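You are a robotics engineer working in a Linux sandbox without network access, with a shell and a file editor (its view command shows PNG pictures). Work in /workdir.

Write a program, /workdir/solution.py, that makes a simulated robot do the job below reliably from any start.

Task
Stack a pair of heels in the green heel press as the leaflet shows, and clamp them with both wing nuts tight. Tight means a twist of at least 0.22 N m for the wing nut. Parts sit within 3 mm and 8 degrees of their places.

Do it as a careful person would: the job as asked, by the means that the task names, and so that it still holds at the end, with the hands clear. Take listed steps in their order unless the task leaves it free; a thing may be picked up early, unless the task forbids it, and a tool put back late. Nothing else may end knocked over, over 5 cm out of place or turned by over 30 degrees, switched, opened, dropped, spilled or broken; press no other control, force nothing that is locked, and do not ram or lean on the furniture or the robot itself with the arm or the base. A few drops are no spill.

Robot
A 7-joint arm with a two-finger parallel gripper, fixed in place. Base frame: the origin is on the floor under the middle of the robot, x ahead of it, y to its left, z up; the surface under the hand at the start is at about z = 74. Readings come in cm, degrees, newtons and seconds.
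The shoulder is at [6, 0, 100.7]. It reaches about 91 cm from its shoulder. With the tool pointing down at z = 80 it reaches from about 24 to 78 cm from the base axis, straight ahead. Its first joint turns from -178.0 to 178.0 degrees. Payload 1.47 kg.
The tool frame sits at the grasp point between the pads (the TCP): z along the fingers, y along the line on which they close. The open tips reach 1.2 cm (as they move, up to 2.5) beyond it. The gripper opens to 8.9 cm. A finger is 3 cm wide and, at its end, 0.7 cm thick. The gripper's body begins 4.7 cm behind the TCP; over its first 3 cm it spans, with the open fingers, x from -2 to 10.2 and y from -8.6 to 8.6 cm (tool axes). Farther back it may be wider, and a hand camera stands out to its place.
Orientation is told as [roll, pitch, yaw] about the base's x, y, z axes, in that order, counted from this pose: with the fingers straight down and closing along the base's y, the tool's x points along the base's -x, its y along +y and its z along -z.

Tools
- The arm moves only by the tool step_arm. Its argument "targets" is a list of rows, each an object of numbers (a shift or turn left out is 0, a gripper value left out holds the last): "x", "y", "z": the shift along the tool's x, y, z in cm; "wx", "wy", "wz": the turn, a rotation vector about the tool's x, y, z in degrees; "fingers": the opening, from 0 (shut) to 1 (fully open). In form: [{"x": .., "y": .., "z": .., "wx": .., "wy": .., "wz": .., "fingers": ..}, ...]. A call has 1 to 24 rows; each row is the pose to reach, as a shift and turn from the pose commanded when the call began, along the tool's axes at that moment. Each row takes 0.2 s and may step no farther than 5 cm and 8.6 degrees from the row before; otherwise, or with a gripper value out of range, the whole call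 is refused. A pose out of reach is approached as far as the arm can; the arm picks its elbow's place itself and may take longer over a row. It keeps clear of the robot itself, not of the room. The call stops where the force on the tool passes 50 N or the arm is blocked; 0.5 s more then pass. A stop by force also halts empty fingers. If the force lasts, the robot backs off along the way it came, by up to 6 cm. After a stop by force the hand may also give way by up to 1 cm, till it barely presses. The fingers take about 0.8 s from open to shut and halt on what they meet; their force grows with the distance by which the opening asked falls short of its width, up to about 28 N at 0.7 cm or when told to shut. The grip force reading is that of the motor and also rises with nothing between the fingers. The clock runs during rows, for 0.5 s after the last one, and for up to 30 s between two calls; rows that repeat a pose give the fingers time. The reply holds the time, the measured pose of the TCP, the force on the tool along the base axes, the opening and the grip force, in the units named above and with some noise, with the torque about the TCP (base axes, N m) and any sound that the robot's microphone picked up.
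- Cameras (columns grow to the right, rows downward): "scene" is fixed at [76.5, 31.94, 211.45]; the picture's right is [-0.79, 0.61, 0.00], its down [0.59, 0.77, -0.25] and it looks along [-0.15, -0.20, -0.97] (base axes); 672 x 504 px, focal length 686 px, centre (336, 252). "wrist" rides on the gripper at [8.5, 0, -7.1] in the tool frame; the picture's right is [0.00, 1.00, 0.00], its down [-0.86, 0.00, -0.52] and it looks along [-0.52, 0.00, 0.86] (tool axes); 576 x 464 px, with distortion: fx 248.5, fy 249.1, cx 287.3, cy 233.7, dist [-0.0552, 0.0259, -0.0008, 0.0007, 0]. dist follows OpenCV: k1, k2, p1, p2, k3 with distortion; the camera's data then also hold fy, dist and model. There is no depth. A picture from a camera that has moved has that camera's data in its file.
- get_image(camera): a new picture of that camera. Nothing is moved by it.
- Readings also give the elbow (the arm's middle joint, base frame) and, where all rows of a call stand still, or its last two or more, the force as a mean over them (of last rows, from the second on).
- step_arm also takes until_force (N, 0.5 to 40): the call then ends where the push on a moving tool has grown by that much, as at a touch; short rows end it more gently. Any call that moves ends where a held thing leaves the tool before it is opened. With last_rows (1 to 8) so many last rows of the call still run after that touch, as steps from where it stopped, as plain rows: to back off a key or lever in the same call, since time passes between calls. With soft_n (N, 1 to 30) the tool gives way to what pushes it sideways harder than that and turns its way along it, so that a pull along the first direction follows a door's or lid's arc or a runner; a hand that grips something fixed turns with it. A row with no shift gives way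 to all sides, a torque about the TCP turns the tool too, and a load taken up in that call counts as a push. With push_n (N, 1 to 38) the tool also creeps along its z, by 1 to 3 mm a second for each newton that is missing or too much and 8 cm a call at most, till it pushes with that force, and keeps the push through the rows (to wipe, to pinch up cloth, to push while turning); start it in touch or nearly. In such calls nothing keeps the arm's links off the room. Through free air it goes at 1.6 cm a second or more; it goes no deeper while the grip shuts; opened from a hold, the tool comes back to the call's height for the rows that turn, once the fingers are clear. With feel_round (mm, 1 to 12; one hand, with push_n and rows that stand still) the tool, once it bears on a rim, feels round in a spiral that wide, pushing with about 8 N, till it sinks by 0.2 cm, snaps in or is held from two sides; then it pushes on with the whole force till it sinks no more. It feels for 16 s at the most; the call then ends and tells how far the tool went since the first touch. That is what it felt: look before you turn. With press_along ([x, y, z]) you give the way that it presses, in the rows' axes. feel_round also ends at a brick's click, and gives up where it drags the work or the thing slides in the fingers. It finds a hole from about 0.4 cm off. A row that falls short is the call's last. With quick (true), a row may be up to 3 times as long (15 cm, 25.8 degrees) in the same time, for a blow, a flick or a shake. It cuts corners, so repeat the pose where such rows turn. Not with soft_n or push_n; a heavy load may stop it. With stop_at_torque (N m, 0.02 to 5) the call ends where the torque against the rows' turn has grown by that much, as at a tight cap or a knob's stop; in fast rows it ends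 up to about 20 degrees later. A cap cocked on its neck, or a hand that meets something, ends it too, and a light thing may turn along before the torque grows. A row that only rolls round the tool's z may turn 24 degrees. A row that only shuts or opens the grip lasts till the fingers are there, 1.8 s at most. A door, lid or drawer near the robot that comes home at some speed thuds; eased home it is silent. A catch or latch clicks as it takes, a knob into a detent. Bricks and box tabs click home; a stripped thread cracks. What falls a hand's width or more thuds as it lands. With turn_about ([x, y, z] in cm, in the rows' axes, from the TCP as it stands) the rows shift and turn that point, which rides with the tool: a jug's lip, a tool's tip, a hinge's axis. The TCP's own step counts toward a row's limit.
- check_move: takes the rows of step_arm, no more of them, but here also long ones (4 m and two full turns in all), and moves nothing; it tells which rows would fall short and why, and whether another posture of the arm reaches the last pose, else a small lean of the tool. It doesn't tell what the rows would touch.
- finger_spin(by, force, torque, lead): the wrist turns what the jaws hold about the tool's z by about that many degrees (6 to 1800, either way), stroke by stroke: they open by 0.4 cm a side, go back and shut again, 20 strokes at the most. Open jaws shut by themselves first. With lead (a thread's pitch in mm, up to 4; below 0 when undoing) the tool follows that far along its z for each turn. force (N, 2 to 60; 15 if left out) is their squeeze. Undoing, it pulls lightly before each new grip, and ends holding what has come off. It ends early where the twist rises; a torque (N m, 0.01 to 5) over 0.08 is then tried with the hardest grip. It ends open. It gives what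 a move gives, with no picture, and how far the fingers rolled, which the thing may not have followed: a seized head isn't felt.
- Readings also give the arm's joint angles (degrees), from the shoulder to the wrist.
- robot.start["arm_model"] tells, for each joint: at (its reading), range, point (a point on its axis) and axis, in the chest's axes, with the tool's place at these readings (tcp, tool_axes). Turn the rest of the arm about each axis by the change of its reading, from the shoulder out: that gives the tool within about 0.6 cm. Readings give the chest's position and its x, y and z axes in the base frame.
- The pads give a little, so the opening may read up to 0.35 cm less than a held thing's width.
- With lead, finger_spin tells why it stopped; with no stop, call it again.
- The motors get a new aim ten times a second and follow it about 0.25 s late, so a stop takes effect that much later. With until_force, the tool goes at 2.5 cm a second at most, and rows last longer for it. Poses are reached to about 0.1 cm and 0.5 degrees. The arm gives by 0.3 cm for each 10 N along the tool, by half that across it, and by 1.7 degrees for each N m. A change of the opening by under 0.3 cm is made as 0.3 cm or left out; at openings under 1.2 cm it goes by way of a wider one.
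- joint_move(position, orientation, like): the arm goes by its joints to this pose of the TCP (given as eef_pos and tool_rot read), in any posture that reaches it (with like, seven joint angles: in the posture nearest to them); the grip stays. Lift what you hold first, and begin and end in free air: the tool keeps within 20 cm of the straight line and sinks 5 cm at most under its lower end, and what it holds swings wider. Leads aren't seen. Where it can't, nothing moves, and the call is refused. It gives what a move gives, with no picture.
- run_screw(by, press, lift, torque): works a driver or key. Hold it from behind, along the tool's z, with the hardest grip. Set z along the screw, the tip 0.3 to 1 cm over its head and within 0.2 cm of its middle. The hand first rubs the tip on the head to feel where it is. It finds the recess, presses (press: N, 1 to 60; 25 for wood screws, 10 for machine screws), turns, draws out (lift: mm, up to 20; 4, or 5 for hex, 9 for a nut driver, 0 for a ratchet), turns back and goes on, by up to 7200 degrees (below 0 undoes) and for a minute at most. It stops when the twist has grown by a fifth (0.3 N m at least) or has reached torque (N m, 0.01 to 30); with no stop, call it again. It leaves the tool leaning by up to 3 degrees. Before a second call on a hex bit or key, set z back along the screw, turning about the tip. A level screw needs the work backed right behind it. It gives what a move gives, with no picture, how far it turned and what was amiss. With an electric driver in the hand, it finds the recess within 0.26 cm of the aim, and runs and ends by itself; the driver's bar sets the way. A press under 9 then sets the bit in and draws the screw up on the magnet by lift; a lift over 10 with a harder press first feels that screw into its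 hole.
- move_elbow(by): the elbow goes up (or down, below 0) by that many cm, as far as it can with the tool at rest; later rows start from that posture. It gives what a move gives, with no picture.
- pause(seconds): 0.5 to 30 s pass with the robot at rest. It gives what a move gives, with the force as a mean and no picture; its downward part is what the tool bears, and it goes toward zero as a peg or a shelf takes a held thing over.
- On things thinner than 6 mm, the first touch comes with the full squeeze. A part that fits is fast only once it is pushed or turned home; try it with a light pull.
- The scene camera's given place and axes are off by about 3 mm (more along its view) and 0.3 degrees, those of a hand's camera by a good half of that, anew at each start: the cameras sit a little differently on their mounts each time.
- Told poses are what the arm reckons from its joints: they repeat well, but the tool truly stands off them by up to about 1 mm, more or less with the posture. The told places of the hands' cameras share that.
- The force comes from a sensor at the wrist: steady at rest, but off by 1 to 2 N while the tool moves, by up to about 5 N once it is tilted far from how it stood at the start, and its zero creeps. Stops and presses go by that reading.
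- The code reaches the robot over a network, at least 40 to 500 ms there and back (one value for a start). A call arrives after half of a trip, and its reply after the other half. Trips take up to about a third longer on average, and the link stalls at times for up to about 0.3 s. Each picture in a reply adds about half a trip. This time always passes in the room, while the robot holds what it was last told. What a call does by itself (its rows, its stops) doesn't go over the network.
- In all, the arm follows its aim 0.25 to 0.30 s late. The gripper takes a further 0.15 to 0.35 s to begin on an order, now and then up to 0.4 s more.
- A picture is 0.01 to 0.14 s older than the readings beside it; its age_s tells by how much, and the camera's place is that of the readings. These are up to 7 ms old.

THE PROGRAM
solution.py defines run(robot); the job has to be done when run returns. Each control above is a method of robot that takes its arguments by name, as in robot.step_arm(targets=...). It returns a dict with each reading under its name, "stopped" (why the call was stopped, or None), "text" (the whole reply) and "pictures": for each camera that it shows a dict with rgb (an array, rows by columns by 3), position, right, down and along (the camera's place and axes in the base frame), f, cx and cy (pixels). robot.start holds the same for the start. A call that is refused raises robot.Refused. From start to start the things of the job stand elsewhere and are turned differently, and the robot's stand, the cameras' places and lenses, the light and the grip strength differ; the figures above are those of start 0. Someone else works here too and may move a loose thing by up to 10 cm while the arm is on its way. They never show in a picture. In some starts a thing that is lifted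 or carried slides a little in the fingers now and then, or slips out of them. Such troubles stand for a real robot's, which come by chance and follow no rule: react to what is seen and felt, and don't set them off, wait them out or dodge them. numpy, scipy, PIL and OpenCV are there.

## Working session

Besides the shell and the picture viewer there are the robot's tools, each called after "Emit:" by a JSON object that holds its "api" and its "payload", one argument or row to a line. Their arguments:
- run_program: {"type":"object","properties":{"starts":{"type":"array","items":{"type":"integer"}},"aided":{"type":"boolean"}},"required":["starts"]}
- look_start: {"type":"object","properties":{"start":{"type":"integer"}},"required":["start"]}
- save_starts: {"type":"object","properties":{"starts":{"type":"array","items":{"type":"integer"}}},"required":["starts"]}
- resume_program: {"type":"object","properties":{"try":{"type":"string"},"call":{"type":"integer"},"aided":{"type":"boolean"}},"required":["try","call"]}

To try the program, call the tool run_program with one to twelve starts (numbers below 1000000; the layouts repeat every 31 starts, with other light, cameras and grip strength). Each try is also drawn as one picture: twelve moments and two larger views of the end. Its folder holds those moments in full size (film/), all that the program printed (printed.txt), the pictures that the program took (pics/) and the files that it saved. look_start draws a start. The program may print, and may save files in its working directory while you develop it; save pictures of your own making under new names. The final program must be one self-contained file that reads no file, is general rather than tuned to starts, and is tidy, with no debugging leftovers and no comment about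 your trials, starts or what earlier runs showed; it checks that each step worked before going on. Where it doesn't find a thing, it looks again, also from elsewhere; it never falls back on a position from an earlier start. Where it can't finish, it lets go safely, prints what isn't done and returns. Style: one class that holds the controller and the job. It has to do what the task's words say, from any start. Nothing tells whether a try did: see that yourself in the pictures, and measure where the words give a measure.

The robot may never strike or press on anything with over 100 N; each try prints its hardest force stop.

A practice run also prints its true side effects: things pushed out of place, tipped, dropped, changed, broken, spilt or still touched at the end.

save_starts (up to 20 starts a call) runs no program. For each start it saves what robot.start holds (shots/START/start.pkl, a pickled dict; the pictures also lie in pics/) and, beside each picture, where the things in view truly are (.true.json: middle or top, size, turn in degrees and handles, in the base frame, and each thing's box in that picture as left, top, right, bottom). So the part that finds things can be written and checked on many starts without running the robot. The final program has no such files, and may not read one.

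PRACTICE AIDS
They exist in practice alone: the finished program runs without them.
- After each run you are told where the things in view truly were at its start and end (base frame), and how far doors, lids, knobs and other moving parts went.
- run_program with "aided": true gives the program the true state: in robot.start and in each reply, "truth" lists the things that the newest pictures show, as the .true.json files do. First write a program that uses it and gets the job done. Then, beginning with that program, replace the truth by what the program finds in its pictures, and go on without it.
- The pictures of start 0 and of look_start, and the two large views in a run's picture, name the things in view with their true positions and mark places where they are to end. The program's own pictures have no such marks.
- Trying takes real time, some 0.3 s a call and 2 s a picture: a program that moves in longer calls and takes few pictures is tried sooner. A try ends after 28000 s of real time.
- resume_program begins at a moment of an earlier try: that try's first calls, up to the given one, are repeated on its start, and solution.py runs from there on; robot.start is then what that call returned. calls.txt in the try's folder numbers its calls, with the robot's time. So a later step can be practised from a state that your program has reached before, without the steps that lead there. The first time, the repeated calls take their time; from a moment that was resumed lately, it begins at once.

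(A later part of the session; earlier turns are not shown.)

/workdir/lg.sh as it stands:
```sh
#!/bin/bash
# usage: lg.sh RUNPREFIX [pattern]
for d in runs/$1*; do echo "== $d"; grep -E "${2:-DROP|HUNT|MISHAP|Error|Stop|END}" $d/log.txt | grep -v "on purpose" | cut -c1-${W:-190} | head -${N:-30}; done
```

```bash
cd /workdir && cat src/f_job.py | head -520
```

```text
# -------------------------------------------------------------------------------- job

MAP_CELL, MAP_HALF = 0.5, 100
SURVEY_PLACES = ((17, 8), (17, -15), (-17, -15), (-17, 8))
FARTHER_PLACES = ((0, 9), (0, -14), (-27, 20), (27, 20), (28, -5), (-32, -3), (0, -30),
                  (-26, -28), (24, -28))
Mishap = RuntimeError  # raised by a step that did not work


class HeelPressJob:
    """The controller of the arm and the job that it does."""

    def __init__(self, robot):
        self.robot = robot
        self.mount, self.chance = np.eye(4), np.random.default_rng(0)
        self.press = self.rack = self.held = None
        self.leaflets, self.loose, self.stacked = [], [], []
        self.bad_grasps, self.trail, self.falls, self.clamped = [], [], {}, False
        self.bare = np.zeros((int(2 * MAP_HALF / MAP_CELL) + 1,) * 2, np.int8)
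        self.clutter = self.bare < 0
        self.note(robot.start)

    # ---- controller

    def note(self, reply):
        """Take over the readings of a reply; tell why its call was stopped, if it was."""
        axes = Rotation.from_euler("xyz", reply["tool_rot"], degrees=True).as_matrix()
        self.tool = frame(axes, reply["eef_pos"]) @ TOOL_DOWN
        self.joints = np.array(reply["joint angles"], float)
        self.opening = reply["grip_width"]
        self.force = np.array(reply["wrist_force"], float)
        self.torque = np.array(reply["wrist_torque"], float)
        if self.held is not None and (self.opening < self.held.width * 0.6 - 0.2
                                      or "left the tool" in (reply["stopped"] or "")):
            lost, self.held = self.held, None
            self.set_fingers(lost.width + 0.5)
            self.lose(unseen(lost.kind, self.tool @ lost.grip),
                      f"the {lost.kind} slipped out of the fingers")
        return reply["stopped"]

    def run_rows(self, steps, opening=None, **options):
        """Go through shifts and turns, given in the tool's own axes, in one call."""
        rows = [dict(zip(("x", "y", "z", "wx", "wy", "wz"), map(float, step))) for step in steps]
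        if opening is not None:
            for row in rows:
                row["fingers"] = float(np.clip(opening / FULL_OPENING, 0, 1))
        try:
            return self.note(self.robot.step_arm(targets=rows, **options))
        except self.robot.Refused as refusal:
            raise Mishap(f"a move was refused ({refusal})") from None

    def glide(self, goal, step=2.0, **options):
        """Move straight to a tool pose; tell why it stopped short, if it did."""
        while True:
            way = untwist(inverse(self.tool) @ goal)
            count = int(max(np.linalg.norm(way[:3]) / step, np.linalg.norm(way[3:]) / 7)) + 1
            shares = np.minimum(np.arange(1, min(count + 1, 24) + 1) / count, 1)
            stopped = self.run_rows(shares[:, None] * way, **options)
            if stopped or count <= 24:
                return stopped

    def lower(self, height, step, force):
        """Bring the tool straight down to a height; tell whether it met something first."""
        return bool(self.glide(raised(self.tool, height - self.tool[2, 3]), step,
                               until_force=force))

    def rise(self, height):
        self.glide(raised(self.tool, height), 1.5)

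    def set_fingers(self, opening):
        self.run_rows(np.zeros((1, 6)), opening)

    def move_joints(self, joints):
        """Go straight to a posture by the joints; tell whether the robot agreed to it."""
        path = tool_path(self.joints, joints)
        swing = np.linalg.norm(path - np.linspace(path[0], path[-1], 9), axis=1).max()
        if swing > 14 or path[:, 2].min() < min(path[0, 2], path[-1, 2]) - 3:
            return self.move_joints((self.joints + joints) / 2) and self.move_joints(joints)
        goal = forward(joints)
        angles = Rotation.from_matrix((goal @ TOOL_DOWN)[:3, :3]).as_euler("xyz", degrees=True)
        try:
            reply = self.robot.joint_move(position=goal[:3, 3].tolist(),
                                          orientation=angles.tolist(), like=joints.tolist())
        except self.robot.Refused:
            return False
        if self.note(reply):
            raise Mishap("the arm was stopped on its way")
        return True

    def obstacles(self, without=()):
        """All that is known to stand on the bench, and the robot's own column."""
        solids = [solid(prism(circle(SHOULDER[:2], 7.5), BENCH_Z, SHOULDER[2] + 5))]
        if self.press is None:
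            return bundle([solid(prism(rectangle(200, 200), BENCH_Z, BENCH_Z + 28))])
        solids += solids_of(PRESS, self.press)
        if self.rack is not None:
            solids += solids_of(RACK, self.rack)
        for card in self.leaflets:
            solids += solids_of(LEAFLET, card)
            solids.append(solid(carry(card, box((-150, 150), (20, 90), (0, 100)))))
        for part in self.loose + self.stacked:
            if not any(part is other for other in without):
                solids += solids_of(part.kind, part.pose)
        return bundle(solids)

    def clearance(self, joints, obstacles):
        """The least gap round the arm, the fingers and what they hold, in a posture."""
        points = finger_probes(self.opening)
        if self.held is not None:
            points = np.r_[points, carry(self.held.grip, MODELS[self.held.kind].skin)]
        points = carry(forward(joints), points)
        return min(gaps(points, obstacles).min(), points[:, 2].min() - BENCH_Z,
                   arm_gap(joints, obstacles) + 0.5)

    def route(self, goal, detour):
        """Postures that lead to a goal posture clear of everything, or None."""
        obstacles = self.obstacles()
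        ends = [self.clearance(joints, obstacles) for joints in (self.joints, goal)]

        def clear(first, last, margin):
            count = int(abs(last - first).max() / 2.5) + 3
            return all(self.clearance(joints, obstacles) > margin
                       for joints in np.linspace(first, last, count)[1:-1])

        def ways_up(joints, margin):
            tool = forward(joints)
            inward = unit((SHOULDER - tool[:3, 3]) * (1, 1, 0))
            ways = [(0, [])]
            for height, pull in product((4, 8, 14, 22, 30), (0, 0.4)):
                via = posture(shift(*(height * (UP + pull * inward))) @ tool, joints)
                if (via is not None and abs(via - joints).max() < 70 and ways[-1][0] < height
                        and clear(joints, via, min(margin - 0.3, 1.5))):
                    ways.append((height, [via]))
            return ways

        if not detour and min(ends) > 1 and clear(self.joints, goal, min(min(ends) - 0.1, 2.0)):
            return [goal]
        outs, backs = ways_up(self.joints, ends[0]), ways_up(goal, ends[1])
        for (_, out), (_, back) in sorted(product(outs, backs), key=lambda p: p[0][0] + p[1][0]):
            if not detour and clear(([self.joints] + out)[-1], (back + [goal])[0], 1.8):
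                return out + back + [goal]
        routes = []
        for spread in np.linspace(5, 45, 150):
            out, back = (ways[self.chance.integers(len(ways))][1] for ways in (outs, backs))
            first, last = ([self.joints] + out)[-1], (back + [goal])[0]
            via = (first + (last - first) * self.chance.random(7)
                   + self.chance.normal(0, spread, 7) * (1, 0.6, 0.3, 0.6, 0.3, 0.3, 0))
            via = via.clip(*JOINT_RANGE.T)
            if (len(routes) < 8 and self.clearance(via, obstacles) > 5
                    and clear(first, via, 1.8) and clear(via, last, 1.8)):
                routes.append(out + [via] + back + [goal])
        return min(routes, key=lambda route: path_length([self.joints] + route), default=None)

    def travel(self, goal):
        """Go to a posture by a clear route; tell whether that could be done.

        Where there is none, the arm first goes back along the way it last came.
        """
        refused = False
        for _ in range(0 if goal is None else 7):
            route = self.route(goal, refused)
            if route is not None:
                self.trail = [self.joints] + route[:-1]
                if all(self.move_joints(joints) for joints in route):
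                    return True
                refused, self.trail = True, []
            elif not (self.trail and self.can_retrace() and self.move_joints(self.trail.pop())):
                break
        return False

    def can_retrace(self):
        obstacles = self.obstacles()
        return all(self.clearance(joints, obstacles) > 0.5
                   for joints in np.linspace(self.joints, self.trail[-1], 30)[5:])

    # ---- looking

    def picture(self):
        reply = self.robot.get_image(camera="wrist")
        return make_view(reply["pictures"]["wrist"], self.mount, self.tool, self.opening)

    def scene_picture(self):
        return make_view(self.robot.get_image(camera="scene")["pictures"]["scene"])

    def aim_camera(self, target, distance, yaws=range(0, 360, 30), leans=(31, 15, 45, 0)):
        """Bring the wrist camera to look at a point; tell whether that could be done."""
        obstacles, options = self.obstacles(), []
        for yaw, lean in product(yaws, leans):
            tool = hand(yaw, lean)
            tool[:3, 3] = target - carry(tool, CAMERA_AT + distance * CAMERA_LOOK)
            joints = posture(tool)
            if joints is not None and self.clearance(joints, obstacles) > 2.5:
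                options.append((strain(joints) + 0.3 * abs(joints - self.joints).max()
                                + 3 * abs(lean - leans[0]), joints))
        options.sort(key=lambda option: option[0])
        return any(self.travel(joints) for _, joints in options[:5])

    def find_press(self):
        """Find the press and the leaflets; then calibrate the wrist camera on the press."""
        views = [make_view(self.robot.start["pictures"]["scene"]),
                 make_view(self.robot.start["pictures"]["wrist"], None, self.tool, self.opening)]
        elsewhere = [(45, 0), (35, -35), (35, 35), (0, -45), (0, 45)]
        while self.press is None:
            for guess in [pose for view in views for _, pose in spot_press(view)][:4]:
                if self.aim_camera(guess[:3, 3], 46):
                    views = [self.scene_picture(), self.picture()]
                    self.press = confirm_press(views[1], guess)
                if self.press is not None:
                    break
            else:
                if not elsewhere:
                    raise Mishap("the heel press was not found")
                self.aim_camera(np.r_[elsewhere.pop(0), BENCH_Z], 50)
                views = [self.scene_picture(), self.picture()]
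        self.leaflets = spot_leaflets(views, self.press)
        plate, close = carry(self.press, (0, 0, PLATE_TOP)), []
        for yaw in heading(self.press) + np.array([0, 90, 180, 270]):
            if self.aim_camera(plate, 20, (yaw - 20, yaw, yaw + 20), (15, 0, 31)):
                close.append(self.picture())
        self.press = fit(views[1:] + close, PRESS, self.press, (0.5, 0.5, 0.15, 0, 0, 1),
                         reaches=(7, 5, 4, 3, 2.5, 2, 2),
                         mount_spread=(0.2, 0.2, 0.25, 0.2, 0.2, 0.2))
        self.mount = inverse(views[1].told) @ views[1].eye
        for view in views[1:] + close:
            self.observe(view)

    def observe(self, view=None):
        """Bring what is known of the loose parts up to date with a wrist picture."""
        view = view or self.picture()
        centre = on_level(view, view.centre, BENCH_Z)
        half = min(view.eye[2, 3] - BENCH_Z + 6, 34)
        covered = [(LEAFLET, card) for card in self.leaflets] + [(PRESS, self.press)]
        covered += [(part.kind, part.pose)
                    for part in self.stacked + [part for part in self.loose if part.fallen]]
        if self.held is not None:
            covered.append((self.held.kind, self.tool @ self.held.grip))
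        for kind, pose in covered:
            hide_thing(view, kind, pose)
        rest = copy(view)
        for kind, bottoms in ((CAUL, (0, RACK_TOP)), (BAR, (RACK_TOP, 0))):
            if self.needed(kind):
                self.merge(view, [kind], spot_bars(view, kind, centre, half,
                                                   BENCH_Z + np.array(bottoms)))
        for part in self.parts(CAUL) + self.parts(BAR):
            hide_thing(rest, part.kind, part.pose)
        kinds = [kind for kind in LAYERS if self.needed(kind)]
        if kinds:
            self.merge(rest, kinds, spot_layers(rest, centre, half, BENCH_Z))
        self.merge(rest, [NUT], spot_nuts(rest, centre, half, BENCH_Z))
        self.find_rack(rest)
        self.map_bench(copy(rest), centre, half)

    def parts(self, kind):
        return [part for part in self.loose if part.kind == kind]

    def needed(self, kind):
        """How many parts of a kind should still be lying about."""
        taken = self.stacked + [self.held] * (self.held is not None)
        return WANTED[kind] - sum(part.kind == kind for part in taken)

    def merge(self, view, kinds, found):
        """Update the loose parts of some kinds with their sightings in one picture."""
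        for kind in kinds:
            fresh = [part for part in found if part.kind == kind]
            for old in self.parts(kind):
                agree, seen = support(view, kind, old.pose)
                new = next((part for part in fresh if apart(part.pose, old.pose) < 2), None)
                if new is not None:
                    fresh = [part for part in fresh if part is not new]
                    vars(old).update(vars(better_of(old, new)))
                elif seen > 0.7 and agree < 0.3 and not lingers(view, old):
                    self.forget(old)
            for new in fresh:
                known = self.parts(kind)
                if len(known) >= self.needed(kind) > 0:
                    old = min(known, key=lambda part: apart(part.pose, new.pose))
                    if new.trust < min(old.trust, 0.7):
                        continue
                    self.forget(old)
                self.loose.append(new)

    def forget(self, part):
        self.loose = [other for other in self.loose if other is not part]

    def find_rack(self, view):
        """Follow the rest that the bar lies on."""
        guesses = [] if self.rack is None else [self.rack]
        for bar in self.parts(BAR):
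            under = shift(*bar.pose[:2, 3], BENCH_Z) @ turn(Z, heading(bar.pose))
            guesses += sorted((under @ shift(y=side * RACK_AHEAD) for side in (-1, 1)),
                              key=lambda pose: apart(pose, self.press))
        if self.rack is None and guesses:
            self.rack = guesses[0]
        rated = []
        for guess in guesses:
            pose = fit([view], RACK, guess, (0.3, 0.3, 0, 0, 0, 1.5))
            agree, seen = support(view, RACK, pose)
            if agree > 0.55 and seen > 0.3:
                rated.append((agree * seen, pose))
        if rated:
            self.rack = max(rated, key=lambda entry: entry[0])[1]

    def map_bench(self, view, centre, half):
        """Mark where a picture shows bare bench (1) and where something unknown (-1)."""
        for part in self.loose:
            hide_thing(view, part.kind, part.pose, 0.5)
        if self.rack is not None:
            hide_thing(view, RACK, self.rack, 0.5)
        middle = np.round(centre[:2] / MAP_CELL) * MAP_CELL
        tones, seen, points = plan_view(view, np.r_[middle, BENCH_Z], half, MAP_CELL)
        bare = looks_bare(tones, seen)
        seen &= (abs(points[..., :2]) < MAP_HALF).all(2)
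        self.bare[self.map_cells(points[seen])] = np.where(bare[seen], 1, -1)
        bench = cv2.morphologyEx((self.bare > 0).astype(np.uint8), cv2.MORPH_OPEN, np.ones((7, 7)))
        if bench.any():
            cv2.fillConvexPoly(bench, cv2.convexHull(cv2.findNonZero(bench)), 1)
        self.clutter = (cv2.erode(bench, np.ones((3, 3))) > 0) & (self.bare < 0)

    @staticmethod
    def map_cells(points):
        cells = np.round((points[..., :2].clip(-MAP_HALF, MAP_HALF) + MAP_HALF) / MAP_CELL)
        return cells[..., 1].astype(int), cells[..., 0].astype(int)

    def look_at(self, point, distance=30):
        if self.aim_camera(point, distance):
            self.observe()

    def survey(self):
        for place in SURVEY_PLACES:
            self.look_at(carry(self.press, (*place, 0)), 32)

    def all_known(self, kind):
        return len(self.parts(kind)) >= self.needed(kind)

    def search(self, kind):
        """Look from more places, under the caul and on the press, for the parts of a kind."""
        for caul in [] if self.all_known(kind) else self.parts(CAUL):
            if caul.pose[2, 3] > BENCH_Z + 0.2:
                self.move_away(caul)
        for place in FARTHER_PLACES + SURVEY_PLACES:
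            if not self.all_known(kind):
                self.look_at(carry(self.press, (*place, 0)), 26)
        for place in [self.press, self.rack] + self.bad_grasps[-2:]:
            if place is not None and not self.all_known(kind):
                self.hunt(kind, place)

    def hunt(self, kind, place):
        """Look from all sides for a part that may have fallen anyhow near a place."""
        centre, views = np.r_[place[:2, 3], BENCH_Z + 3], []
        for yaw in bearing(place) + self.chance.uniform(-30, 30) + np.array([-135, -45, 45, 135]):
            if self.aim_camera(centre, 32 if kind in (CAUL, BAR) else 25,
                               (yaw - 25, yaw, yaw + 25), (0, 12, 24)):
                self.set_fingers(FULL_OPENING)
                views.append(self.picture())
                self.observe(copy(views[-1]))
        if len(views) < 2:
            return
        for part in self.parts(kind):
            if apart(part.pose, place) < 14 and not (
                    lies_plainly(kind, part.pose) and borne_out(views, kind, part.pose) > 0.62):
                self.forget(part)
        while not self.all_known(kind):
            pose = spot_fallen(views, kind, centre, self.obstacles(), self.chance)
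            if pose is None:
                break
            seats = [seat for seat in self.seats(kind) if alike(seat, pose, 0.35, 4)]
            if seats and kind != NUT:
                self.stacked.append(SimpleNamespace(kind=kind, pose=seats[0]))
            else:
                self.loose.append(unseen(kind, pose, not lies_plainly(kind, pose)))

    def lose(self, part, why):
        """Break off a step after which a part has to be looked for anew."""
        self.falls[part.kind] = part.pose
        self.forget(part)
        raise Mishap(why)

    # ---- picking up and setting down

    def seats(self, kind):
        """The poses in which the next part of a kind may end."""
        taken = [part.pose for part in self.stacked if part.kind == kind]
        height = PLATE_TOP + LAYER_THICKNESS * (LAYERS.index(kind) if kind in LAYERS else 5)
        if kind in LAYERS:
            seats = [self.press @ shift(x, HEEL_Y, height) for x in (-HEEL_X, HEEL_X)]
        elif kind == NUT:
            seats = [self.press @ shift(x, 0, STUD_TOP) for x in (-STUD_X, STUD_X)]
        else:
            height += MODELS[CAUL].thickness * (kind == BAR)
            seats = [self.press @ shift(z=height) @ turn(Z, yaw) for yaw in (0, 180)]
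        return [seat for seat in seats if all(apart(seat, pose) > 2 for pose in taken)]

    def best_seat(self, kind, grip, span, obstacles):
        """The seat that is easiest to reach with a grip, with its posture and cost; or None."""
        options = []
        for seat in self.seats(kind):
            tool = seat @ inverse(grip)
            joints = working_posture(tool, obstacles, entry_height(kind, seat, self.press) + 2)
            drops = [drop for drop in (0, 0.3, 0.6)
                     if finger_gap(raised(tool, drop + 0.4), span + 1.2, obstacles) > 0.2]
            if joints is not None and drops:
                cost = (0.1 * strain(joints) + 3 * max(0, 2 - arm_gap(joints, obstacles))
                        + 25 * drops[0])
                options.append(SimpleNamespace(pose=seat, joints=joints, drop=drops[0], cost=cost))
        return min(options, key=lambda option: option.cost, default=None)

    def risk(self, joints, opening):
        """A cost for coming low over places where something unknown shows on the bench."""
        fingers = carry(forward(joints), finger_probes(opening))
        balls = arm_balls(joints)
        balls = balls[balls[:, 2] - balls[:, 3] < BENCH_Z + 8]
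        rims = balls[:, None, :2] + balls[:, None, 3:] * circle((0, 0), 0.7, 6)
        points = np.r_[fingers[fingers[:, 2] < BENCH_Z + 4.5, :2], rims.reshape(-1, 2)]
        return min(2 * self.clutter[self.map_cells(points)].sum(), 30)

    def best_grasp(self, kind, pose, grasps, obstacles):
        """The best of some grasps that fits in among the obstacles, or None."""
        if gaps(carry(pose, MODELS[kind].skin) + (0, 0, 0.5), obstacles).min() < -0.5:
            return None
        best = None
        for grasp in sorted(grasps, key=lambda g: g.cost + 40 * (not g.final)):
            cost = grasp.cost + 40 * (not grasp.final)
            if best is not None and cost >= best.cost:
                break
            for spare in (1.5, 1.1, 0.7):
                grasp.opening = min(grasp.span + spare, FULL_OPENING)
                if finger_gap(raised(grasp.tool, 0.3), grasp.opening, obstacles) > 0.2 + spare / 4:
                    break
            gap = min(finger_gap(grasp.tool, grasp.opening, obstacles),
                      finger_gap(grasp.tool, grasp.span, obstacles))
            fits = gap > 0.15 and tip_height(grasp.tool, grasp.span) > -0.2
            joints = working_posture(grasp.tool, obstacles) if fits else None
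            if joints is None:
                continue
            cost += (10 * (1.5 - spare) + 25 * max(0, 0.6 - gap) + (strain(joints) / 17) ** 2
                     + self.risk(joints, grasp.opening)
                     + 50 * sum(alike(grasp.tool, tool) for tool in self.bad_grasps))
            if grasp.final and kind != NUT:
                seat = self.best_seat(kind, inverse(grasp.tool) @ pose, grasp.span, obstacles)
                grasp.final = seat is not None
                cost += seat.cost if grasp.final else 40
            if best is None or cost < best.cost:
                best, grasp.cost, grasp.joints = grasp, cost, joints
        return best

    def plan_for(self, part, *without, bonus=10):
        """The grasp to take a part with, were some other parts not there; or None.

        Grasps that the hand already stands over get a bonus.
        """
        kind, pose, obstacles = part.kind, part.pose, self.obstacles((part,) + without)

        def best(grasps):
            for grasp in grasps:
                if apart(grasp.tool, self.tool) < 2.5:
                    grasp.cost -= bonus * alike(raised(grasp.tool, HOVER), self.tool)
            return self.best_grasp(kind, pose, grasps, obstacles)

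        lows = [-0.5, -0.15, TIP_GAP, 0.27] if part.fallen else [TIP_GAP]
        plans = [best([grasp for low in lows for grasp in grasps_for(kind, pose, low)])]
        if (part.fallen or kind not in (CAUL, BAR)) and (plans[0] is None or plans[0].cost > 75):
            if part.fallen:
                lows = [-0.4, *np.arange(0.27, np.ptp(heights(kind, pose)) - 0.3, 0.9)]
            plans += [best(makeshift_grasps(kind, pose, low)) for low in lows]
        return min(filter(None, plans), key=lambda plan: plan.cost, default=None)

    def pick(self, part):
        """Take up a part, after a last look at it from just above."""
        for looks in range(7):
            grasp = self.plan_for(part, bonus=10 * max(looks, 1))
            if grasp is None:
                self.drag(part)
                self.lose(part, f"there was no room to grip the {part.kind}")
            hover = raised(grasp.tool, HOVER)
            if alike(self.tool, hover):
                return self.close_on(part, grasp)
            if not self.travel(posture(hover, grasp.joints)):
                self.bad_grasps += [grasp.tool] * 2
                continue
            self.observe()
            if not any(part is other for other in self.loose):
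                raise Mishap(f"the {part.kind} is no longer where it was")
        self.lose(part, f"the {part.kind} was not made out well enough")

    def drag(self, part):
        """Press on a part with the fingertips and draw it a little way towards more room."""
        obstacles, skin = self.obstacles((part,)), carry(part.pose, MODELS[part.kind].skin)
        footprint, options = level(skin[:, :2], BENCH_Z - 3), []
        for way, yaw in product(level(circle((0, 0), 1, 16), 0), range(0, 360, 30)):
            tool = pinch(shift(*skin.mean(0)), yaw, 0, 0, 0, 0.3, 0).tool
            if all(finger_gap(shift(*far * way) @ tool, 0, obstacles) > 0.1 for far in range(4)):
                room = sum(gaps(footprint + far * way, obstacles).min() for far in range(1, 4))
                joints = working_posture(tool, obstacles)
                if joints is not None:
                    options.append((room - 0.02 * strain(joints) + self.chance.random(),
                                    way, tool, joints))
        for _, way, tool, joints in sorted(options, key=lambda option: -option[0])[:3]:
            if self.travel(posture(raised(tool, HOVER), joints)):
                self.set_fingers(0)
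                self.lower(tool[2, 3] - 1, 0.25, 4)
                steps = np.arange(0, 3.5, 0.25)[:, None] * np.r_[way @ self.tool[:3, :3], 0, 0, 0]
                self.run_rows(steps, push_n=8)
                part.pose = shift(*3 * way) @ part.pose
                return

    def close_on(self, part, grasp):
        self.glide(raised(grasp.tool, 3.5), opening=grasp.opening)
        self.set_fingers(grasp.opening)
        lowest = tip_height(grasp.tool, grasp.span)
        swing = (tip_reach(grasp.span - 0.2) - tip_reach(self.opening)) * -grasp.tool[2, 2]
        height = grasp.tool[2, 3]
        self.bad_grasps.append(grasp.tool)
        part.views, part.trust = [], 0.1
        blocked = self.glide(raised(grasp.tool, 0.3), 0.4, until_force=4)
        if not blocked and lowest < 0.4:
            if self.lower(height - lowest - swing - 0.5, 0.12, 4):
                height = self.tool[2, 3] + swing + lowest
            blocked = height > grasp.tool[2, 3] + 0.4
        if blocked:
            self.lose(part, f"the fingers met something beside the {part.kind}")
```

```bash
cd /workdir && sed -n 520,949p src/f_job.py
```

```text
            self.lose(part, f"the fingers met something beside the {part.kind}")
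        self.glide(raised(grasp.tool, height - grasp.tool[2, 3]))
        self.set_fingers(0)
        if not (0.25 if part.kind == NUT else grasp.span / 2) < self.opening < grasp.span + 0.8:
            self.set_fingers(grasp.opening + 0.5)
            self.lose(part, f"the fingers missed the {part.kind}")
        self.forget(part)
        self.held = SimpleNamespace(kind=part.kind, width=self.opening, final=grasp.final,
                                    grip=inverse(grasp.tool) @ part.pose)
        self.rise(4.5)
        self.check_grip()
        self.bad_grasps.pop()

    def check_grip(self):
        """See how the part sits in the fingers; tell how far it has shifted since last seen."""
        held, view = self.held, self.picture()
        pose, agree = fit_in_hand(view, held.kind, self.tool, held.grip)
        if agree < 0.45:
            held.final = False
            return 0.0
        before, held.grip = held.grip, inverse(self.tool) @ pose
        points = MODELS[held.kind].skin
        return np.linalg.norm(carry(held.grip, points) - carry(before, points), axis=1).max()

    def resting_places(self, ways, margin):
        """Tool poses that lay the held part `margin` clear of all else, each with its rest."""
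        kind, obstacles = self.held.kind, self.obstacles()
        room = cv2.distanceTransform((self.bare > 0).astype(np.uint8), cv2.DIST_L2, 3) * MAP_CELL
        places = box(np.arange(-70, 80, 2.5), np.arange(-70, 70, 2.5), (BENCH_Z,))
        reach = np.linalg.norm((places - SHOULDER)[:, :2], axis=1)
        keep = (reach > 28) & (reach < 67) & (room[self.map_cells(places)] > 2)
        places, reach = places[keep], reach[keep]
        effort = (np.linalg.norm((places - self.tool[:3, 3])[:, :2], axis=1) + abs(reach - 48)
                  + 0.5 * np.linalg.norm(places - self.press[:3, 3], axis=1)
                  - 3 * np.minimum(room[self.map_cells(places)], 11))
        options = []
        for (cost, tool, rest), yaw in product(ways, range(0, 360, 15)):
            tool, rest = turn(Z, yaw) @ tool, turn(Z, yaw) @ rest
            points = places[:, None] + carry(rest, MODELS[kind].skin[::3]) * (1, 1, 0)
            costs = effort + cost + 0.05 * np.linalg.norm(untwist(inverse(self.tool) @ tool)[3:])
            options += [(costs[i], places[i], tool, rest)
                        for i in np.nonzero(room[self.map_cells(points)].min(1) > 0.7)[0]]
        for _, place, tool, rest in sorted(options, key=lambda option: option[0]):
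            footprint = level((place + carry(rest, MODELS[kind].skin))[:, :2], BENCH_Z - 3)
            if gaps(footprint, obstacles).min() > margin:
                yield shift(*place) @ tool, shift(*place) @ rest

    def ways_down(self, ways, margin, choosy):
        """Ways to set the held part down; if `choosy`, so that it can be taken up properly."""
        kind, obstacles, checks = self.held.kind, self.obstacles(), 0
        for tool, pose in islice(self.resting_places(ways, margin), 3000):
            if finger_gap(tool, self.opening + 1.6, obstacles) < 0.6:
                continue
            joints = working_posture(tool, obstacles, 4)
            if joints is None or self.risk(joints, self.opening) > 6:
                continue
            if choosy:
                checks += 1
                if checks > 250:
                    return
                grasps = [grasp for grasp in grasps_for(kind, pose) if grasp.final]
                again = strain(joints) < 60 and self.best_grasp(kind, pose, grasps, obstacles)
                if not again or again.cost > 30:
                    continue
            yield tool, pose, posture(raised(tool, 4), joints)

    def set_down(self):
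        """Lay the held part on a free place of the bench, or else on whatever is under it."""
        held = self.held.kind, self.held.grip, self.opening
        proper, anyhow = releases(*held), [release_as_held(*held)]
        for wishes in ((proper, 4.0, True), (proper, 1.2, True), (proper, 1.0, False),
                       (anyhow, 1.0, False)):
            for tool, pose, above in islice(self.ways_down(*wishes), 3):
                if self.travel(above):
                    return self.release_at(pose, tool)
        self.lower(BENCH_Z, 0.4, 4)
        part = unseen(self.held.kind, self.tool @ self.held.grip)
        self.let_go(1.6)
        self.lose(part, f"there was no free place for the {part.kind}")

    def release_at(self, pose, tool):
        if not self.glide(raised(tool, 0.7), 0.5, until_force=4):
            self.lower(tool[2, 3] - 1.0, 0.12, 4)
        kind = self.held.kind
        self.let_go(1.6)
        self.loose.append(unseen(kind, pose))
        self.rise(HOVER)
        self.observe()

    def let_go(self, spare):
        self.held = None
        self.set_fingers(self.opening + spare)

    def move_away(self, part, depth=0):
        """Set a part down elsewhere and look at the place where it lay."""
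        place = part.pose[:3, 3].copy()
        self.take(part, depth)
        self.set_down()
        self.look_at(place, 26)

    def take(self, part, depth=0):
        """Pick up a part, first moving away a neighbour that blocks it."""
        if self.plan_for(part) is None and depth < 2:
            near = sorted((other for other in self.loose if other is not part
                           and apart(other.pose, part.pose) < 17),
                          key=lambda other: apart(other.pose, part.pose) + 20 * (other.kind == BAR))
            for other in near:
                if self.plan_for(part, other) is not None:
                    self.move_away(other, depth + 1)
                    break
        self.pick(part)

    def fetch(self, kind):
        """Take up the part of a kind that is easiest to get."""
        if not self.parts(kind):
            self.search(kind)
        if not self.parts(kind):
            raise Mishap(f"no {kind} was found")
        plans = [(self.plan_for(part), part) for part in self.parts(kind)]
        _, part = min(plans, key=lambda p: p[0].cost - 1e3 * p[1].fallen if p[0] else 1e3)
        if kind == NUT and not part.fallen:
            self.inspect_nut(part)
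            if is_rolled(part.pose) and self.press_wings(part):
                self.inspect_nut(part)
        self.take(part)

    def inspect_nut(self, nut):
        """Look at a nut along its bore, which shows how it lies."""
        yaws = heading(under_nut(nut.pose)) + np.array([90, -90, 60, -60, 120, -120])
        if self.aim_camera(carry(nut.pose, (0, 0, 1.15)), 18, yaws, (0, 12)):
            self.observe()
        if not any(nut is part for part in self.loose):
            raise Mishap("the wing nut is no longer where it was")

    def press_wings(self, nut):
        """Tip both wings of a rolled nut onto the bench; tell whether there was room for it."""
        obstacles, wings = self.obstacles((nut,)), under_nut(nut.pose) @ shift(y=-0.65 - PAD_HALF)
        for yaw in (-90, 90):
            tool = pinch(wings, yaw, 0, 0, 2.7, 0.3, 0).tool
            joints = working_posture(tool, obstacles)
            if joints is None or finger_gap(tool, 2.7, obstacles) < 0.3:
                continue
            if self.travel(posture(raised(tool, HOVER), joints)):
                self.glide(raised(tool, 2.5), opening=2.7)
                self.glide(tool, 0.12, until_force=4)
                self.rise(HOVER)
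                nut.views, nut.trust = [], 0.1
                return True
        return False

    # ---- mounting

    def line_up(self, seat, height):
        """Hold the part level above its seat, as it is seen to sit in the fingers now."""
        for _ in range(3):
            self.glide(raised(seat, height) @ inverse(self.held.grip))
            if self.check_grip() < 0.15:
                break

    def feel_for_hole(self):
        """Press the held part down gently and slide it round until it sinks."""
        self.run_rows(np.zeros((3, 6)), push_n=6, feel_round=3,
                      press_along=(-self.tool[2, :3]).tolist())

    def thread_on(self, seat):
        """Bring the held part down over its pins or studs; tell whether it is home."""
        kind = self.held.kind
        entry = entry_height(kind, seat.pose, self.press)
        above = raised(seat.pose, entry + 2) @ inverse(self.held.grip)
        if not self.travel(posture(above, seat.joints)):
            return False
        for offset in SEARCH_OFFSETS[:3 if kind in LAYERS else None]:
            self.line_up(seat.pose, entry + 0.8)
            if not self.held.final:
                return False
            tool = shift(*offset) @ seat.pose @ inverse(self.held.grip)
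            self.glide(raised(tool, entry + 0.35))
            if not self.glide(raised(tool, entry - 0.7), 0.08, until_force=3):
                break
            if kind in LAYERS:
                self.feel_for_hole()
                if self.tool[2, 3] < tool[2, 3] + entry - 0.6:
                    break
            self.rise(1.0)
        else:
            return False
        nearly = tool[2, 3] + seat.drop + 0.4
        if self.tool[2, 3] > nearly and not self.lower(nearly, 0.35, 14):
            self.lower(nearly - 1.0, 0.1, 9)
        return self.tool[2, 3] < nearly

    def stack(self, kind):
        """One go at getting a flat part onto the press."""
        self.fetch(kind)
        seat = self.best_seat(kind, self.held.grip, self.opening, self.obstacles())
        if not (self.held.final and seat is not None and self.thread_on(seat)):
            return self.put_aside()
        self.let_go(1.3)
        self.stacked.append(SimpleNamespace(kind=kind, pose=seat.pose))
        self.rise(HOVER)
        view = self.picture()
        pose = fit([view], kind, seat.pose, (0.1, 0.1, 0.3, 0, 0, 2))
        if support(view, kind, pose)[0] < 0.4 or colour_gap(face_tones(view, kind, pose), kind) > 4:
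            self.lose(self.stacked.pop(), f"the {kind} is not on the press")

    def wrist_roll(self):
        return (bearing(self.tool) - heading(self.tool) + 180) % 360 - 180

    def roll_wrist(self, roll, step, **options):
        """Turn the hand about its own axis to a roll; tell why it stopped short, if it did."""
        angle = roll - self.wrist_roll()
        count = int(abs(angle) / step) + 1
        for calls in np.array_split(np.ones(count), count // 24 + 1):
            steps = np.cumsum(calls)[:, None] * (0, 0, 0, 0, 0, angle / count)
            stopped = self.run_rows(steps, **options)
            if stopped:
                break
        return stopped

    def go_over_stud(self, stud, roll):
        joints = posture(on_stud(stud, 0, 5.5))
        if joints is None or not self.travel(np.r_[joints[:6], joints[6] + roll]):
            raise Mishap("a stud cannot be reached")

    def screw_on(self):
        """One go at getting a wing nut onto the thread of a free stud."""
        self.fetch(NUT)
        if not (self.held.final and self.held.width < 2 and self.catch_thread()):
            self.put_aside()

    def catch_thread(self):
        """Set the held nut on a stud, turn it and pull at it; tell whether it stays there."""
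        stud = min(self.seats(NUT), key=lambda seat: apart(seat, self.tool))
        self.go_over_stud(stud, -155)
        seat = shift(*stud[:3, 3]) @ turn(Z, heading(self.tool @ self.held.grip))
        self.line_up(seat, 0.8)
        if not self.held.final or self.held.grip[2, 2] > -0.98:
            return False
        tool = seat @ inverse(self.held.grip)
        self.glide(raised(tool, 0.4))
        self.lower(tool[2, 3] - 0.8, 0.08, 3)
        self.feel_for_hole()
        if not 0.15 < tool[2, 3] - self.tool[2, 3] < 0.8:
            return False
        self.roll_wrist(100, 8, push_n=6, turn_about=self.held.grip[:3, 3].tolist())
        height = self.tool[2, 3]
        self.glide(raised(self.tool, 1.0), 0.08, until_force=10)
        if self.tool[2, 3] > height + 0.35:
            return False
        gap = STUD_TOP - BAR_TOP - LEAD_IN - THREAD_PITCH * 255 / 360
        self.stacked.append(SimpleNamespace(kind=NUT, stud=stud, pose=raised(stud, -0.8), gap=gap,
                                            roll=self.wrist_roll() - WING_PLAY, snags=0))
        self.let_go(ROUND_THE_WINGS - self.opening)
        self.rise(HOVER)
        return True

    def grip_hub(self, nut, least_roll):
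        """Wind the wrist back and grip a nut on its stud; give the torque read before gripping."""
        roll = least_roll + (nut.roll - least_roll) % 180
        tool = on_stud(nut.stud, roll)
        if apart(self.tool, tool) < 1 and self.tool[2, 3] < tool[2, 3] + 1:
            self.roll_wrist(roll, 23)
        else:
            self.clear_press()
            self.set_fingers(ROUND_THE_WINGS)
            self.go_over_stud(nut.stud, roll)
            if self.glide(raised(tool, 0.3), 0.5, until_force=5):
                raise Mishap("the fingers met something beside a stud")
        self.glide(tool)
        zero = self.torque[2]
        self.set_fingers(0)
        if abs(self.opening - 2 * HUB_RADIUS) > 0.6:
            self.set_fingers(ROUND_THE_WINGS)
            nut.roll += 70
            raise Mishap("the fingers did not close on the hub of a wing nut")
        return zero

    def wind(self, end, torque, zero, step):
        """Roll the wrist on to `end`, slowly where it goes hard; tell whether it met the torque."""
        stopped = False
        for _ in range(30):
            if self.wrist_roll() > (150 if stopped else end - 2):
                break
            load = self.torque[2] - zero
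            if stopped or load > FREE_RUNNING - 0.02:
                if self.roll_wrist(self.wrist_roll() + 16, 0.7,
                                   stop_at_torque=max(torque - load, 0.03)):
                    return True
                stopped = False
            else:
                stopped = self.roll_wrist(min(self.wrist_roll() + 23 * step, end), step,
                                          stop_at_torque=FREE_RUNNING)
        return False

    def stroke(self, nut, torque, angle):
        """Turn a nut by up to an angle; tell whether it came tight on its seat.

        `gap` counts down its way to where the bar should lie.
        """
        zero = self.grip_hub(nut, -120)
        start = self.wrist_roll()
        tight = self.wind(min(start + angle + WING_PLAY, 110), torque, zero,
                          12 if nut.gap > 0.1 else 2.5)
        self.leave_nut(nut, start, -WING_PLAY)
        if tight and nut.gap > SEATED and nut.snags < 6:
            nut.snags += 1
            self.ease_off(nut)
            self.settle_caul()
            return False
        return tight

    def ease_off(self, nut):
        free = nut.gap + THREAD_PITCH / 2
        while nut.gap < free:
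            self.grip_hub(nut, -30)
            start = self.wrist_roll()
            if self.roll_wrist(-150, 7):
                raise Mishap("a wing nut could not be eased off")
            self.leave_nut(nut, start, WING_PLAY)

    def leave_nut(self, nut, start, lag):
        """Let go of a nut that was turned from the wrist roll `start`, and count its turn."""
        nut.roll = self.wrist_roll() + lag
        nut.gap -= THREAD_PITCH * (nut.roll - start) / 360
        self.set_fingers(ROUND_THE_WINGS)

    def settle_caul(self):
        """Grip the caul, bear down and work it to and fro, in case an end is caught on its stud."""
        caul = next(part for part in self.stacked if part.kind == CAUL)
        width, phase = MODELS[CAUL].width, np.linspace(0, 2 * np.pi, 49)[1:]
        tools = [pinch(caul.pose, yaw, 0, 0, width, 0.3, 0).tool for yaw in (0, 180)]
        options = [(tool, working_posture(tool, self.obstacles())) for tool in tools]
        self.clear_press()
        for tool, joints in sorted((option for option in options if option[1] is not None),
                                   key=lambda option: strain(option[1])):
            if self.travel(posture(raised(tool, HOVER), joints)):
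                self.glide(raised(tool, 3), opening=width + 1.5)
                if not self.glide(tool, 0.4, until_force=4):
                    self.set_fingers(0)
                    stir = np.outer(np.sin(phase), (0.4, 0, 0, 0, 0, 0))
                    stir[:, Y] = 0.6 * np.sin(4 * phase)
                    for steps in np.split(stir, 2):
                        self.run_rows(steps, push_n=2)
                    self.set_fingers(width + 1.5)
                return self.rise(HOVER)

    def clamp(self):
        """Run both nuts down to just above the bar, then tighten them by turns."""
        nuts = [part for part in self.stacked[::-1] if part.kind == NUT]
        for nut in nuts:
            for _ in range(40):
                angle = (nut.gap - 0.05) / THREAD_PITCH * 360
                if angle < 15 or self.stroke(nut, TIGHT, angle):
                    break
        for torque in (SNUG, TIGHT, TIGHT):
            for _ in range(14):
                nuts.reverse()
                if all([self.stroke(nut, torque, 60) for nut in nuts]):
                    break
            else:
                raise Mishap("the wing nuts did not come tight")
        self.clamped = True

    def put_aside(self):
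        if self.held is not None:
            self.clear_press()
            self.set_down()

    def clear_press(self):
        """Rise until fingers and part are above the pins and studs, if they are among them."""
        if apart(self.tool, self.press) < 16:
            lowest = self.tool[2, 3] - 3
            self.rise(max(self.press[2, 3] + STUD_TOP + 1.5 - lowest, 0.5))

    # ---- the whole job

    def persist(self, step, done, aim, goes=36):
        """Repeat a step until its aim is reached, backing off and looking after each mishap."""
        troubled = False
        for goes_left in range(goes, -1, -1):
            try:
                if troubled:
                    self.recover()
                troubled = False
                if done():
                    return
                if goes_left:
                    step()
            except Mishap as mishap:
                print(f"Trying again: {mishap}.")
                troubled = True
        raise Mishap(f"could not {aim}")

    def recover(self):
        """Back off, empty the hand and find out where a part that fell is lying now."""
        self.rise(5)
        self.put_aside()
        self.observe()
        while self.falls:
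            kind, place = self.falls.popitem()
            self.hunt(kind, place)
            if not self.all_known(kind):
                self.hunt(kind, place)

    def work(self):
        self.find_press()
        self.survey()
        for kind in LAYERS:
            self.persist(lambda: self.search(kind), lambda: self.all_known(kind),
                         f"find each {kind}", 3)
        for kind in WANTED:
            self.persist(self.screw_on if kind == NUT else lambda: self.stack(kind),
                         lambda: not self.needed(kind), f"put each {kind} in place")
        self.persist(self.clamp, lambda: self.clamped, "tighten the wing nuts")

    def run(self):
        try:
            self.work()
        except Mishap as mishap:
            left = [kind for kind in WANTED
                    if sum(part.kind == kind for part in self.stacked) < WANTED[kind]]
            print(f"Stopped: {mishap}. Not in place: {', '.join(left) or 'nothing'}. "
                  "The heels are not clamped.")
        for step in (self.put_aside, lambda: self.rise(15)):
            with suppress(Mishap):
                step()


def run(robot):
    HeelPressJob(robot).run()
```

```bash
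cd /workdir && N=120 W=170 ./lg.sh 049_start205 'FETCH|grasp|grip|HUNT|MISHAP|feel|set down|SOUND'
```

```text
== runs/049_start205
FETCH dark lift at call 20 cpu 24
  grasp dark lift (69.97 -14.34 73.99 y-178.0 t0.0) tool y2 lean 0 span 5.8 open 7.3 cost -7 final True 
    grip dark lift [-0.09 -0.5   2.21] up [-0.  0. -1.] x [-1.   -0.01  0.  ] shift 0.17 final True agree 0.87 
    grip dark lift [-0.14 -0.56  2.17] up [-0.02  0.   -1.  ] x [-1.   -0.    0.02] shift 0.11 final True agree 0.82 
      #38 step (3, {}) {'push_n': 6, 'feel_round': 3, 'press_along': [0.012217000835247292, -0.0, 0.9999253696604521]} t98 [62.06, -1.88, 77.78] [-0.1, -0.7, -90.2] F[1.1
  feel [0.04, -0.04, -0.04] dz -3.39 
FETCH dark lift at call 41 cpu 27
  grasp dark lift (55.38 34.96 73.98 y-95.5 t0.0) tool y-95 lean 0 span 5.8 open 7.3 cost 20 final True 
    grip dark lift [-0.12  0.57  2.24] up [-0.01 -0.   -1.  ] x [ 1.   -0.   -0.01] shift 0.15 final True agree 0.85 
    grip dark lift [-0.13  0.6   2.26] up [-0.02 -0.   -1.  ] x [ 1.   -0.   -0.02] shift 0.05 final True agree 0.79 
FETCH pale lift at call 64 cpu 29
  grasp pale lift (67.31 29.60 74.00 y22.7 t0.0) tool y23 lean 0 span 5.5 open 7.0 cost -10 final True 
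    grip pale lift [-0.03  0.54  2.31] up [ 0.01 -0.01 -1.  ] x [ 1.   -0.    0.01] shift 0.12 final True agree 0.75 
    grip pale lift [0.05 0.46 2.3 ] up [-0. -0. -1.] x [ 1. -0. -0.] shift 0.12 final True agree 0.77 
FETCH pale lift at call 86 cpu 30
  grasp pale lift (54.90 -12.83 73.98 y104.2 t0.0) tool y-166 lean 0 span 5.4 open 6.9 cost 33 final False 
    grip pale lift [-0.17 -0.04  2.33] up [-0. -0. -1.] x [ 0.01  1.   -0.  ] shift 0.09 final False agree 0.83 
  set down (45.00 -17.50 74.00 y105.0 t0.0)
FETCH pale lift at call 103 cpu 33
  grasp pale lift (44.89 -17.51 73.99 y104.7 t0.0) tool y-75 lean 0 span 5.5 open 7.0 cost -10 final True 
    grip pale lift [-0.06 -0.46  2.28] up [-0.01 -0.   -1.  ] x [-1.   -0.    0.01] shift 0.11 final True agree 0.74 
    grip pale lift [-0.15 -0.39  2.22] up [-0.02  0.   -1.  ] x [-1.   -0.01  0.02] shift 0.16 final True agree 0.79 
    grip pale lift [-0.18 -0.38  2.21] up [-0.02  0.   -1.  ] x [-1.   -0.01  0.02] shift 0.04 final True agree 0.78 
FETCH oxblood lift at call 126 cpu 34
  grasp oxblood lift (54.98 -21.50 73.99 y-90.3 t0.0) tool y-90 lean 0 span 5.2 open 6.7 cost -10 final True 
    grip oxblood lift [-0.02  0.28  2.43] up [-0.01 -0.01 -1.  ] x [ 1.   -0.01 -0.01] shift 0.10 final True agree 0.78 
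    grip oxblood lift [-0.08  0.28  2.43] up [-0.01 -0.01 -1.  ] x [ 1.    0.   -0.01] shift 0.08 final True agree 0.85 
FETCH oxblood lift at call 149 cpu 36
  grasp oxblood lift (40.37 11.77 73.98 y96.7 t0.0) tool y-83 lean 0 span 5.2 open 6.7 cost -10 final True 
    grip oxblood lift [ 0.02 -0.32  2.28] up [-0.03 -0.   -1.  ] x [-1.    0.    0.03] shift 0.19 final True agree 0.84 
    grip oxblood lift [-0.11 -0.24  2.3 ] up [-0.02  0.   -1.  ] x [-1.    0.    0.02] shift 0.16 final True agree 0.88 
    grip oxblood lift [-0.15 -0.23  2.33] up [-0.02 -0.   -1.  ] x [-1.    0.    0.02] shift 0.06 final True agree 0.86 
FETCH tan lift at call 172 cpu 38
  grasp tan lift (45.00 19.45 74.00 y174.6 t0.0) tool y-5 lean 0 span 4.9 open 6.4 cost -9 final True 
    grip tan lift [ 0.02 -0.07  2.44] up [-0.02  0.   -1.  ] x [-1.   -0.    0.02] shift 0.09 final True agree 0.83 
    grip tan lift [-0.06 -0.09  2.4 ] up [-0.02 -0.   -1.  ] x [-1.    0.    0.02] shift 0.11 final True agree 0.88 
FETCH tan lift at call 193 cpu 40
  grasp tan lift (34.29 -15.89 74.00 y-160.1 t0.0) tool y20 lean 12 span 4.9 open 6.4 cost 1 final True 
    grip tan lift [-0.59 -0.06  2.6 ] up [ 0.18  0.   -0.98] x [-0.98  0.01 -0.18] shift 0.14 final True agree 0.88 
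MISHAP the tan lift slipped out of the fingers
FETCH tan lift at call 219 cpu 54
  grasp tan lift (52.04 -9.77 74.00 y-117.0 t0.0) tool y-117 lean 0 span 4.9 open 6.4 cost -10 final True 
    grip tan lift [0.01 0.1  2.38] up [-0.01 -0.01 -1.  ] x [ 1.   -0.   -0.01] shift 0.10 final True agree 0.85 
    grip tan lift [0.05 0.16 2.37] up [-0.02 -0.01 -1.  ] x [ 1.    0.   -0.02] shift 0.08 final True agree 0.86 
FETCH rubber top piece at call 240 cpu 56
  grasp rubber top piece (67.64 21.96 73.99 y-107.8 t0.0) tool y-108 lean 0 span 4.7 open 6.2 cost -10 final True 
    grip rubber top piece [-0.12  0.02  2.51] up [-0.02 -0.01 -1.  ] x [ 1.   -0.   -0.02] shift 0.16 final True agree 0.82 
    grip rubber top piece [-0.62  0.02  3.01] up [ 0.07 -0.   -1.  ] x [ 1.   -0.02  0.07] shift 0.86 final True agree 0.72 
    grip rubber top piece [-0.54 -0.02  2.98] up [ 0.07 -0.   -1.  ] x [ 1.   -0.01  0.07] shift 0.11 final True agree 0.71 
FETCH rubber top piece at call 263 cpu 57
  grasp rubber top piece (58.32 21.78 73.99 y69.7 t0.0) tool y70 lean 0 span 4.7 open 6.2 cost -10 final True 
    grip rubber top piece [-0.02  0.13  2.33] up [-0.05 -0.01 -1.  ] x [ 1.    0.01 -0.05] shift 0.26 final True agree 0.71 
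    grip rubber top piece [0.01 0.08 2.38] up [-0.03 -0.01 -1.  ] x [ 1.    0.   -0.03] shift 0.11 final True agree 0.75 
      #282 step (3, {}) {'push_n': 6, 'feel_round': 3, 'press_along': [0.0348994967025011, 0.01220955856843065, 0.9993162421423343]} t502 [61.32, 5.93, 81.28] [-1.5, -2.0
  feel [-0.12, 0.0, 0.04] dz -0.53 stopped in row 3: it sank and bears again, or is held from t
FETCH wooden caul at call 285 cpu 60
  grasp wooden caul (43.58 -1.93 74.05 y168.0 t0.2) tool y-12 lean 0 span 3.6 open 5.1 cost -8 final True 
    grip wooden caul [-1.92  0.02  2.67] up [-0.01 -0.   -1.  ] x [-1.   -0.    0.01] shift 0.18 final True agree 0.77 
    grip wooden caul [-1.93 -0.01  2.67] up [-0.    0.01 -1.  ] x [-1. -0.  0.] shift 0.09 final True agree 0.83 
  set down (50.00 -17.50 74.00 y120.0 t0.0)
FETCH wooden caul at call 312 cpu 63
  grasp wooden caul (50.08 -17.51 74.07 y120.2 t0.2) tool y-60 lean 0 span 3.6 open 5.1 cost -10 final True 
    grip wooden caul [-2.   -0.01  2.76] up [-0.01  0.   -1.  ] x [-1.   -0.    0.01] shift 0.12 final True agree 0.85 
    grip wooden caul [-2.04 -0.03  2.71] up [-0.    0.01 -1.  ] x [-1. -0.  0.] shift 0.10 final True agree 0.84 
  set down (50.00 -17.50 74.00 y120.0 t0.0)
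FETCH wooden caul at call 336 cpu 64
  grasp wooden caul (50.06 -17.52 74.09 y120.1 t0.1) tool y-60 lean 0 span 3.6 open 5.1 cost -10 final True 
    grip wooden caul [-1.97  0.02  2.8 ] up [-0.    0.01 -1.  ] x [-1. -0.  0.] shift 0.11 final True agree 0.86 
    grip wooden caul [-1.96 -0.04  2.74] up [ 0.    0.01 -1.  ] x [-1. -0. -0.] shift 0.10 final True agree 0.84 
  set down (50.00 -17.50 74.00 y120.0 t0.0)
FETCH wooden caul at call 361 cpu 66
  grasp wooden caul (49.99 -17.50 74.04 y119.6 t0.1) tool y-60 lean 0 span 3.6 open 5.1 cost -10 final True 
    grip wooden caul [-2.06  0.    2.76] up [-0.01  0.01 -1.  ] x [-1.   -0.    0.01] shift 0.13 final True agree 0.87 
    grip wooden caul [-2.08 -0.01  2.72] up [-0.    0.01 -1.  ] x [-1.  0.  0.] shift 0.10 final True agree 0.84 
  set down (45.00 17.50 74.00 y90.0 t0.0)
FETCH wooden caul at call 385 cpu 69
  grasp wooden caul (45.09 17.51 74.05 y89.8 t0.3) tool y-90 lean 0 span 3.6 open 5.1 cost -8 final True 
    grip wooden caul [-2.05 -0.03  2.7 ] up [ 0.  0. -1.] x [-1. -0. -0.] shift 0.09 final True agree 0.82 
    grip wooden caul [-2.03 -0.02  2.71] up [-0.    0.01 -1.  ] x [-1. -0.  0.] shift 0.06 final True agree 0.85 
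  set down (47.50 17.50 74.00 y75.0 t0.0)
FETCH wooden caul at call 410 cpu 72
  grasp wooden caul (47.58 17.54 74.02 y74.9 t0.0) tool y-105 lean 0 span 3.6 open 5.1 cost -10 final True 
    grip wooden caul [-2.08 -0.02  2.69] up [ 0.    0.01 -1.  ] x [-1. -0. -0.] shift 0.12 final True agree 0.86 
    grip wooden caul [-2.08 -0.02  2.64] up [ 0.    0.02 -1.  ] x [-1. -0. -0.] shift 0.07 final True agree 0.83 
  set down (47.50 17.50 74.00 y75.0 t0.0)
FETCH wooden caul at call 435 cpu 74
  grasp wooden caul (47.57 17.50 74.01 y75.1 t0.0) tool y-105 lean 0 span 3.6 open 5.1 cost -10 final True 
    grip wooden caul [-2.06 -0.04  2.68] up [-0.    0.01 -1.  ] x [-1. -0.  0.] shift 0.11 final True agree 0.87 
    grip wooden caul [-1.97 -0.02  2.99] up [-0.04  0.01 -1.  ] x [-1.   -0.    0.04] shift 0.82 final True agree 0.88 
    grip wooden caul [-2.   -0.02  2.97] up [-0.04  0.01 -1.  ] x [-1.   -0.    0.04] shift 0.04 final True agree 0.88 
  set down (47.50 17.50 74.00 y75.0 t0.0)
FETCH wooden caul at call 462 cpu 76
  grasp wooden caul (47.60 17.48 74.04 y75.0 t0.1) tool y-105 lean 0 span 3.6 open 5.1 cost -10 final True 
    grip wooden caul [-2.04 -0.05  2.72] up [ 0.    0.01 -1.  ] x [-1.  0. -0.] shift 0.08 final True agree 0.87 
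    grip wooden caul [-1.99 -0.01  2.7 ] up [-0.    0.02 -1.  ] x [-1.  0.  0.] shift 0.11 final True agree 0.85 
  set down (45.00 15.00 74.00 y60.0 t0.0)
FETCH wooden caul at call 486 cpu 79
  grasp wooden caul (45.08 14.97 74.03 y59.5 t0.0) tool y-121 lean 12 span 3.6 open 5.1 cost -5 final True 
    grip wooden caul [-2.61 -0.02  2.59] up [ 0.2   0.   -0.98] x [-0.98 -0.   -0.2 ] shift 0.19 final True agree 0.83 
    grip wooden caul [-2.57 -0.02  2.46] up [ 0.2   0.   -0.98] x [-0.98 -0.   -0.2 ] shift 0.18 final True agree 0.87 
    grip wooden caul [-2.56 -0.02  2.44] up [ 0.21  0.   -0.98] x [-0.98 -0.   -0.21] shift 0.07 final True agree 0.86 
FETCH pressure bar at call 507 cpu 80
  grasp pressure bar (75.95 2.53 75.26 y96.1 t0.3) tool y-84 lean 12 span 2.0 open 3.5 cost 16 final True 
    grip pressure bar [-2.67 -0.02  2.44] up [ 0.22 -0.   -0.98] x [-0.98  0.   -0.22] shift 0.23 final True agree 0.85 
    grip pressure bar [-2.75  0.06  2.42] up [ 0.23  0.   -0.97] x [-0.97 -0.   -0.23] shift 0.15 final True agree 0.92 
FETCH wing nut at call 527 cpu 83
  grasp wing nut (71.86 -24.80 74.89 y86.3 t90.0) tool y-4 lean 0 span 4.4 open 5.9 cost 25 final True 
    grip wing nut [-0.97  0.07  1.53] up [1.   0.01 0.01] x [ 0.01 -1.    0.  ] shift 0.18 final True agree 0.69 
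  set down (50.00 -17.50 74.00 y15.0 t0.0)
FETCH wing nut at call 546 cpu 88
  grasp wing nut (50.12 -17.47 74.02 y15.1 t0.0) tool y15 lean 0 span 1.6 open 3.1 cost -10 final True 
    grip wing nut [-0.02  0.04  2.81] up [-0.01  0.01 -1.  ] x [ 1.   -0.   -0.01] shift 0.12 final True agree 0.78 
    grip wing nut [-0.03 -0.01  2.72] up [-0.01  0.02 -1.  ] x [ 1.   -0.01 -0.01] shift 0.11 final True agree 0.77 
      #565 step (3, {}) {'push_n': 6, 'feel_round': 3, 'press_along': [0.003490651415223854, -0.010471720318553408, 0.9999390773573492]} t986 [61.29, -8.25, 85.04] [0.8, 
  feel [-0.22, 0.2, -0.02] dz -0.01 
FETCH wing nut at call 570 cpu 92
  grasp wing nut (53.68 8.92 74.84 y52.3 t90.0) tool y0 lean 15 span 2.0 open 3.5 cost 76 final False 
    grip wing nut [ 0.64 -0.33  2.37] up [0.73 0.65 0.2 ] x [ 0.68 -0.72 -0.15] shift 0.22 final False agree 0.74 
  set down (49.19 15.81 74.80 y45.0 t90.0)
FETCH wing nut at call 588 cpu 97
```

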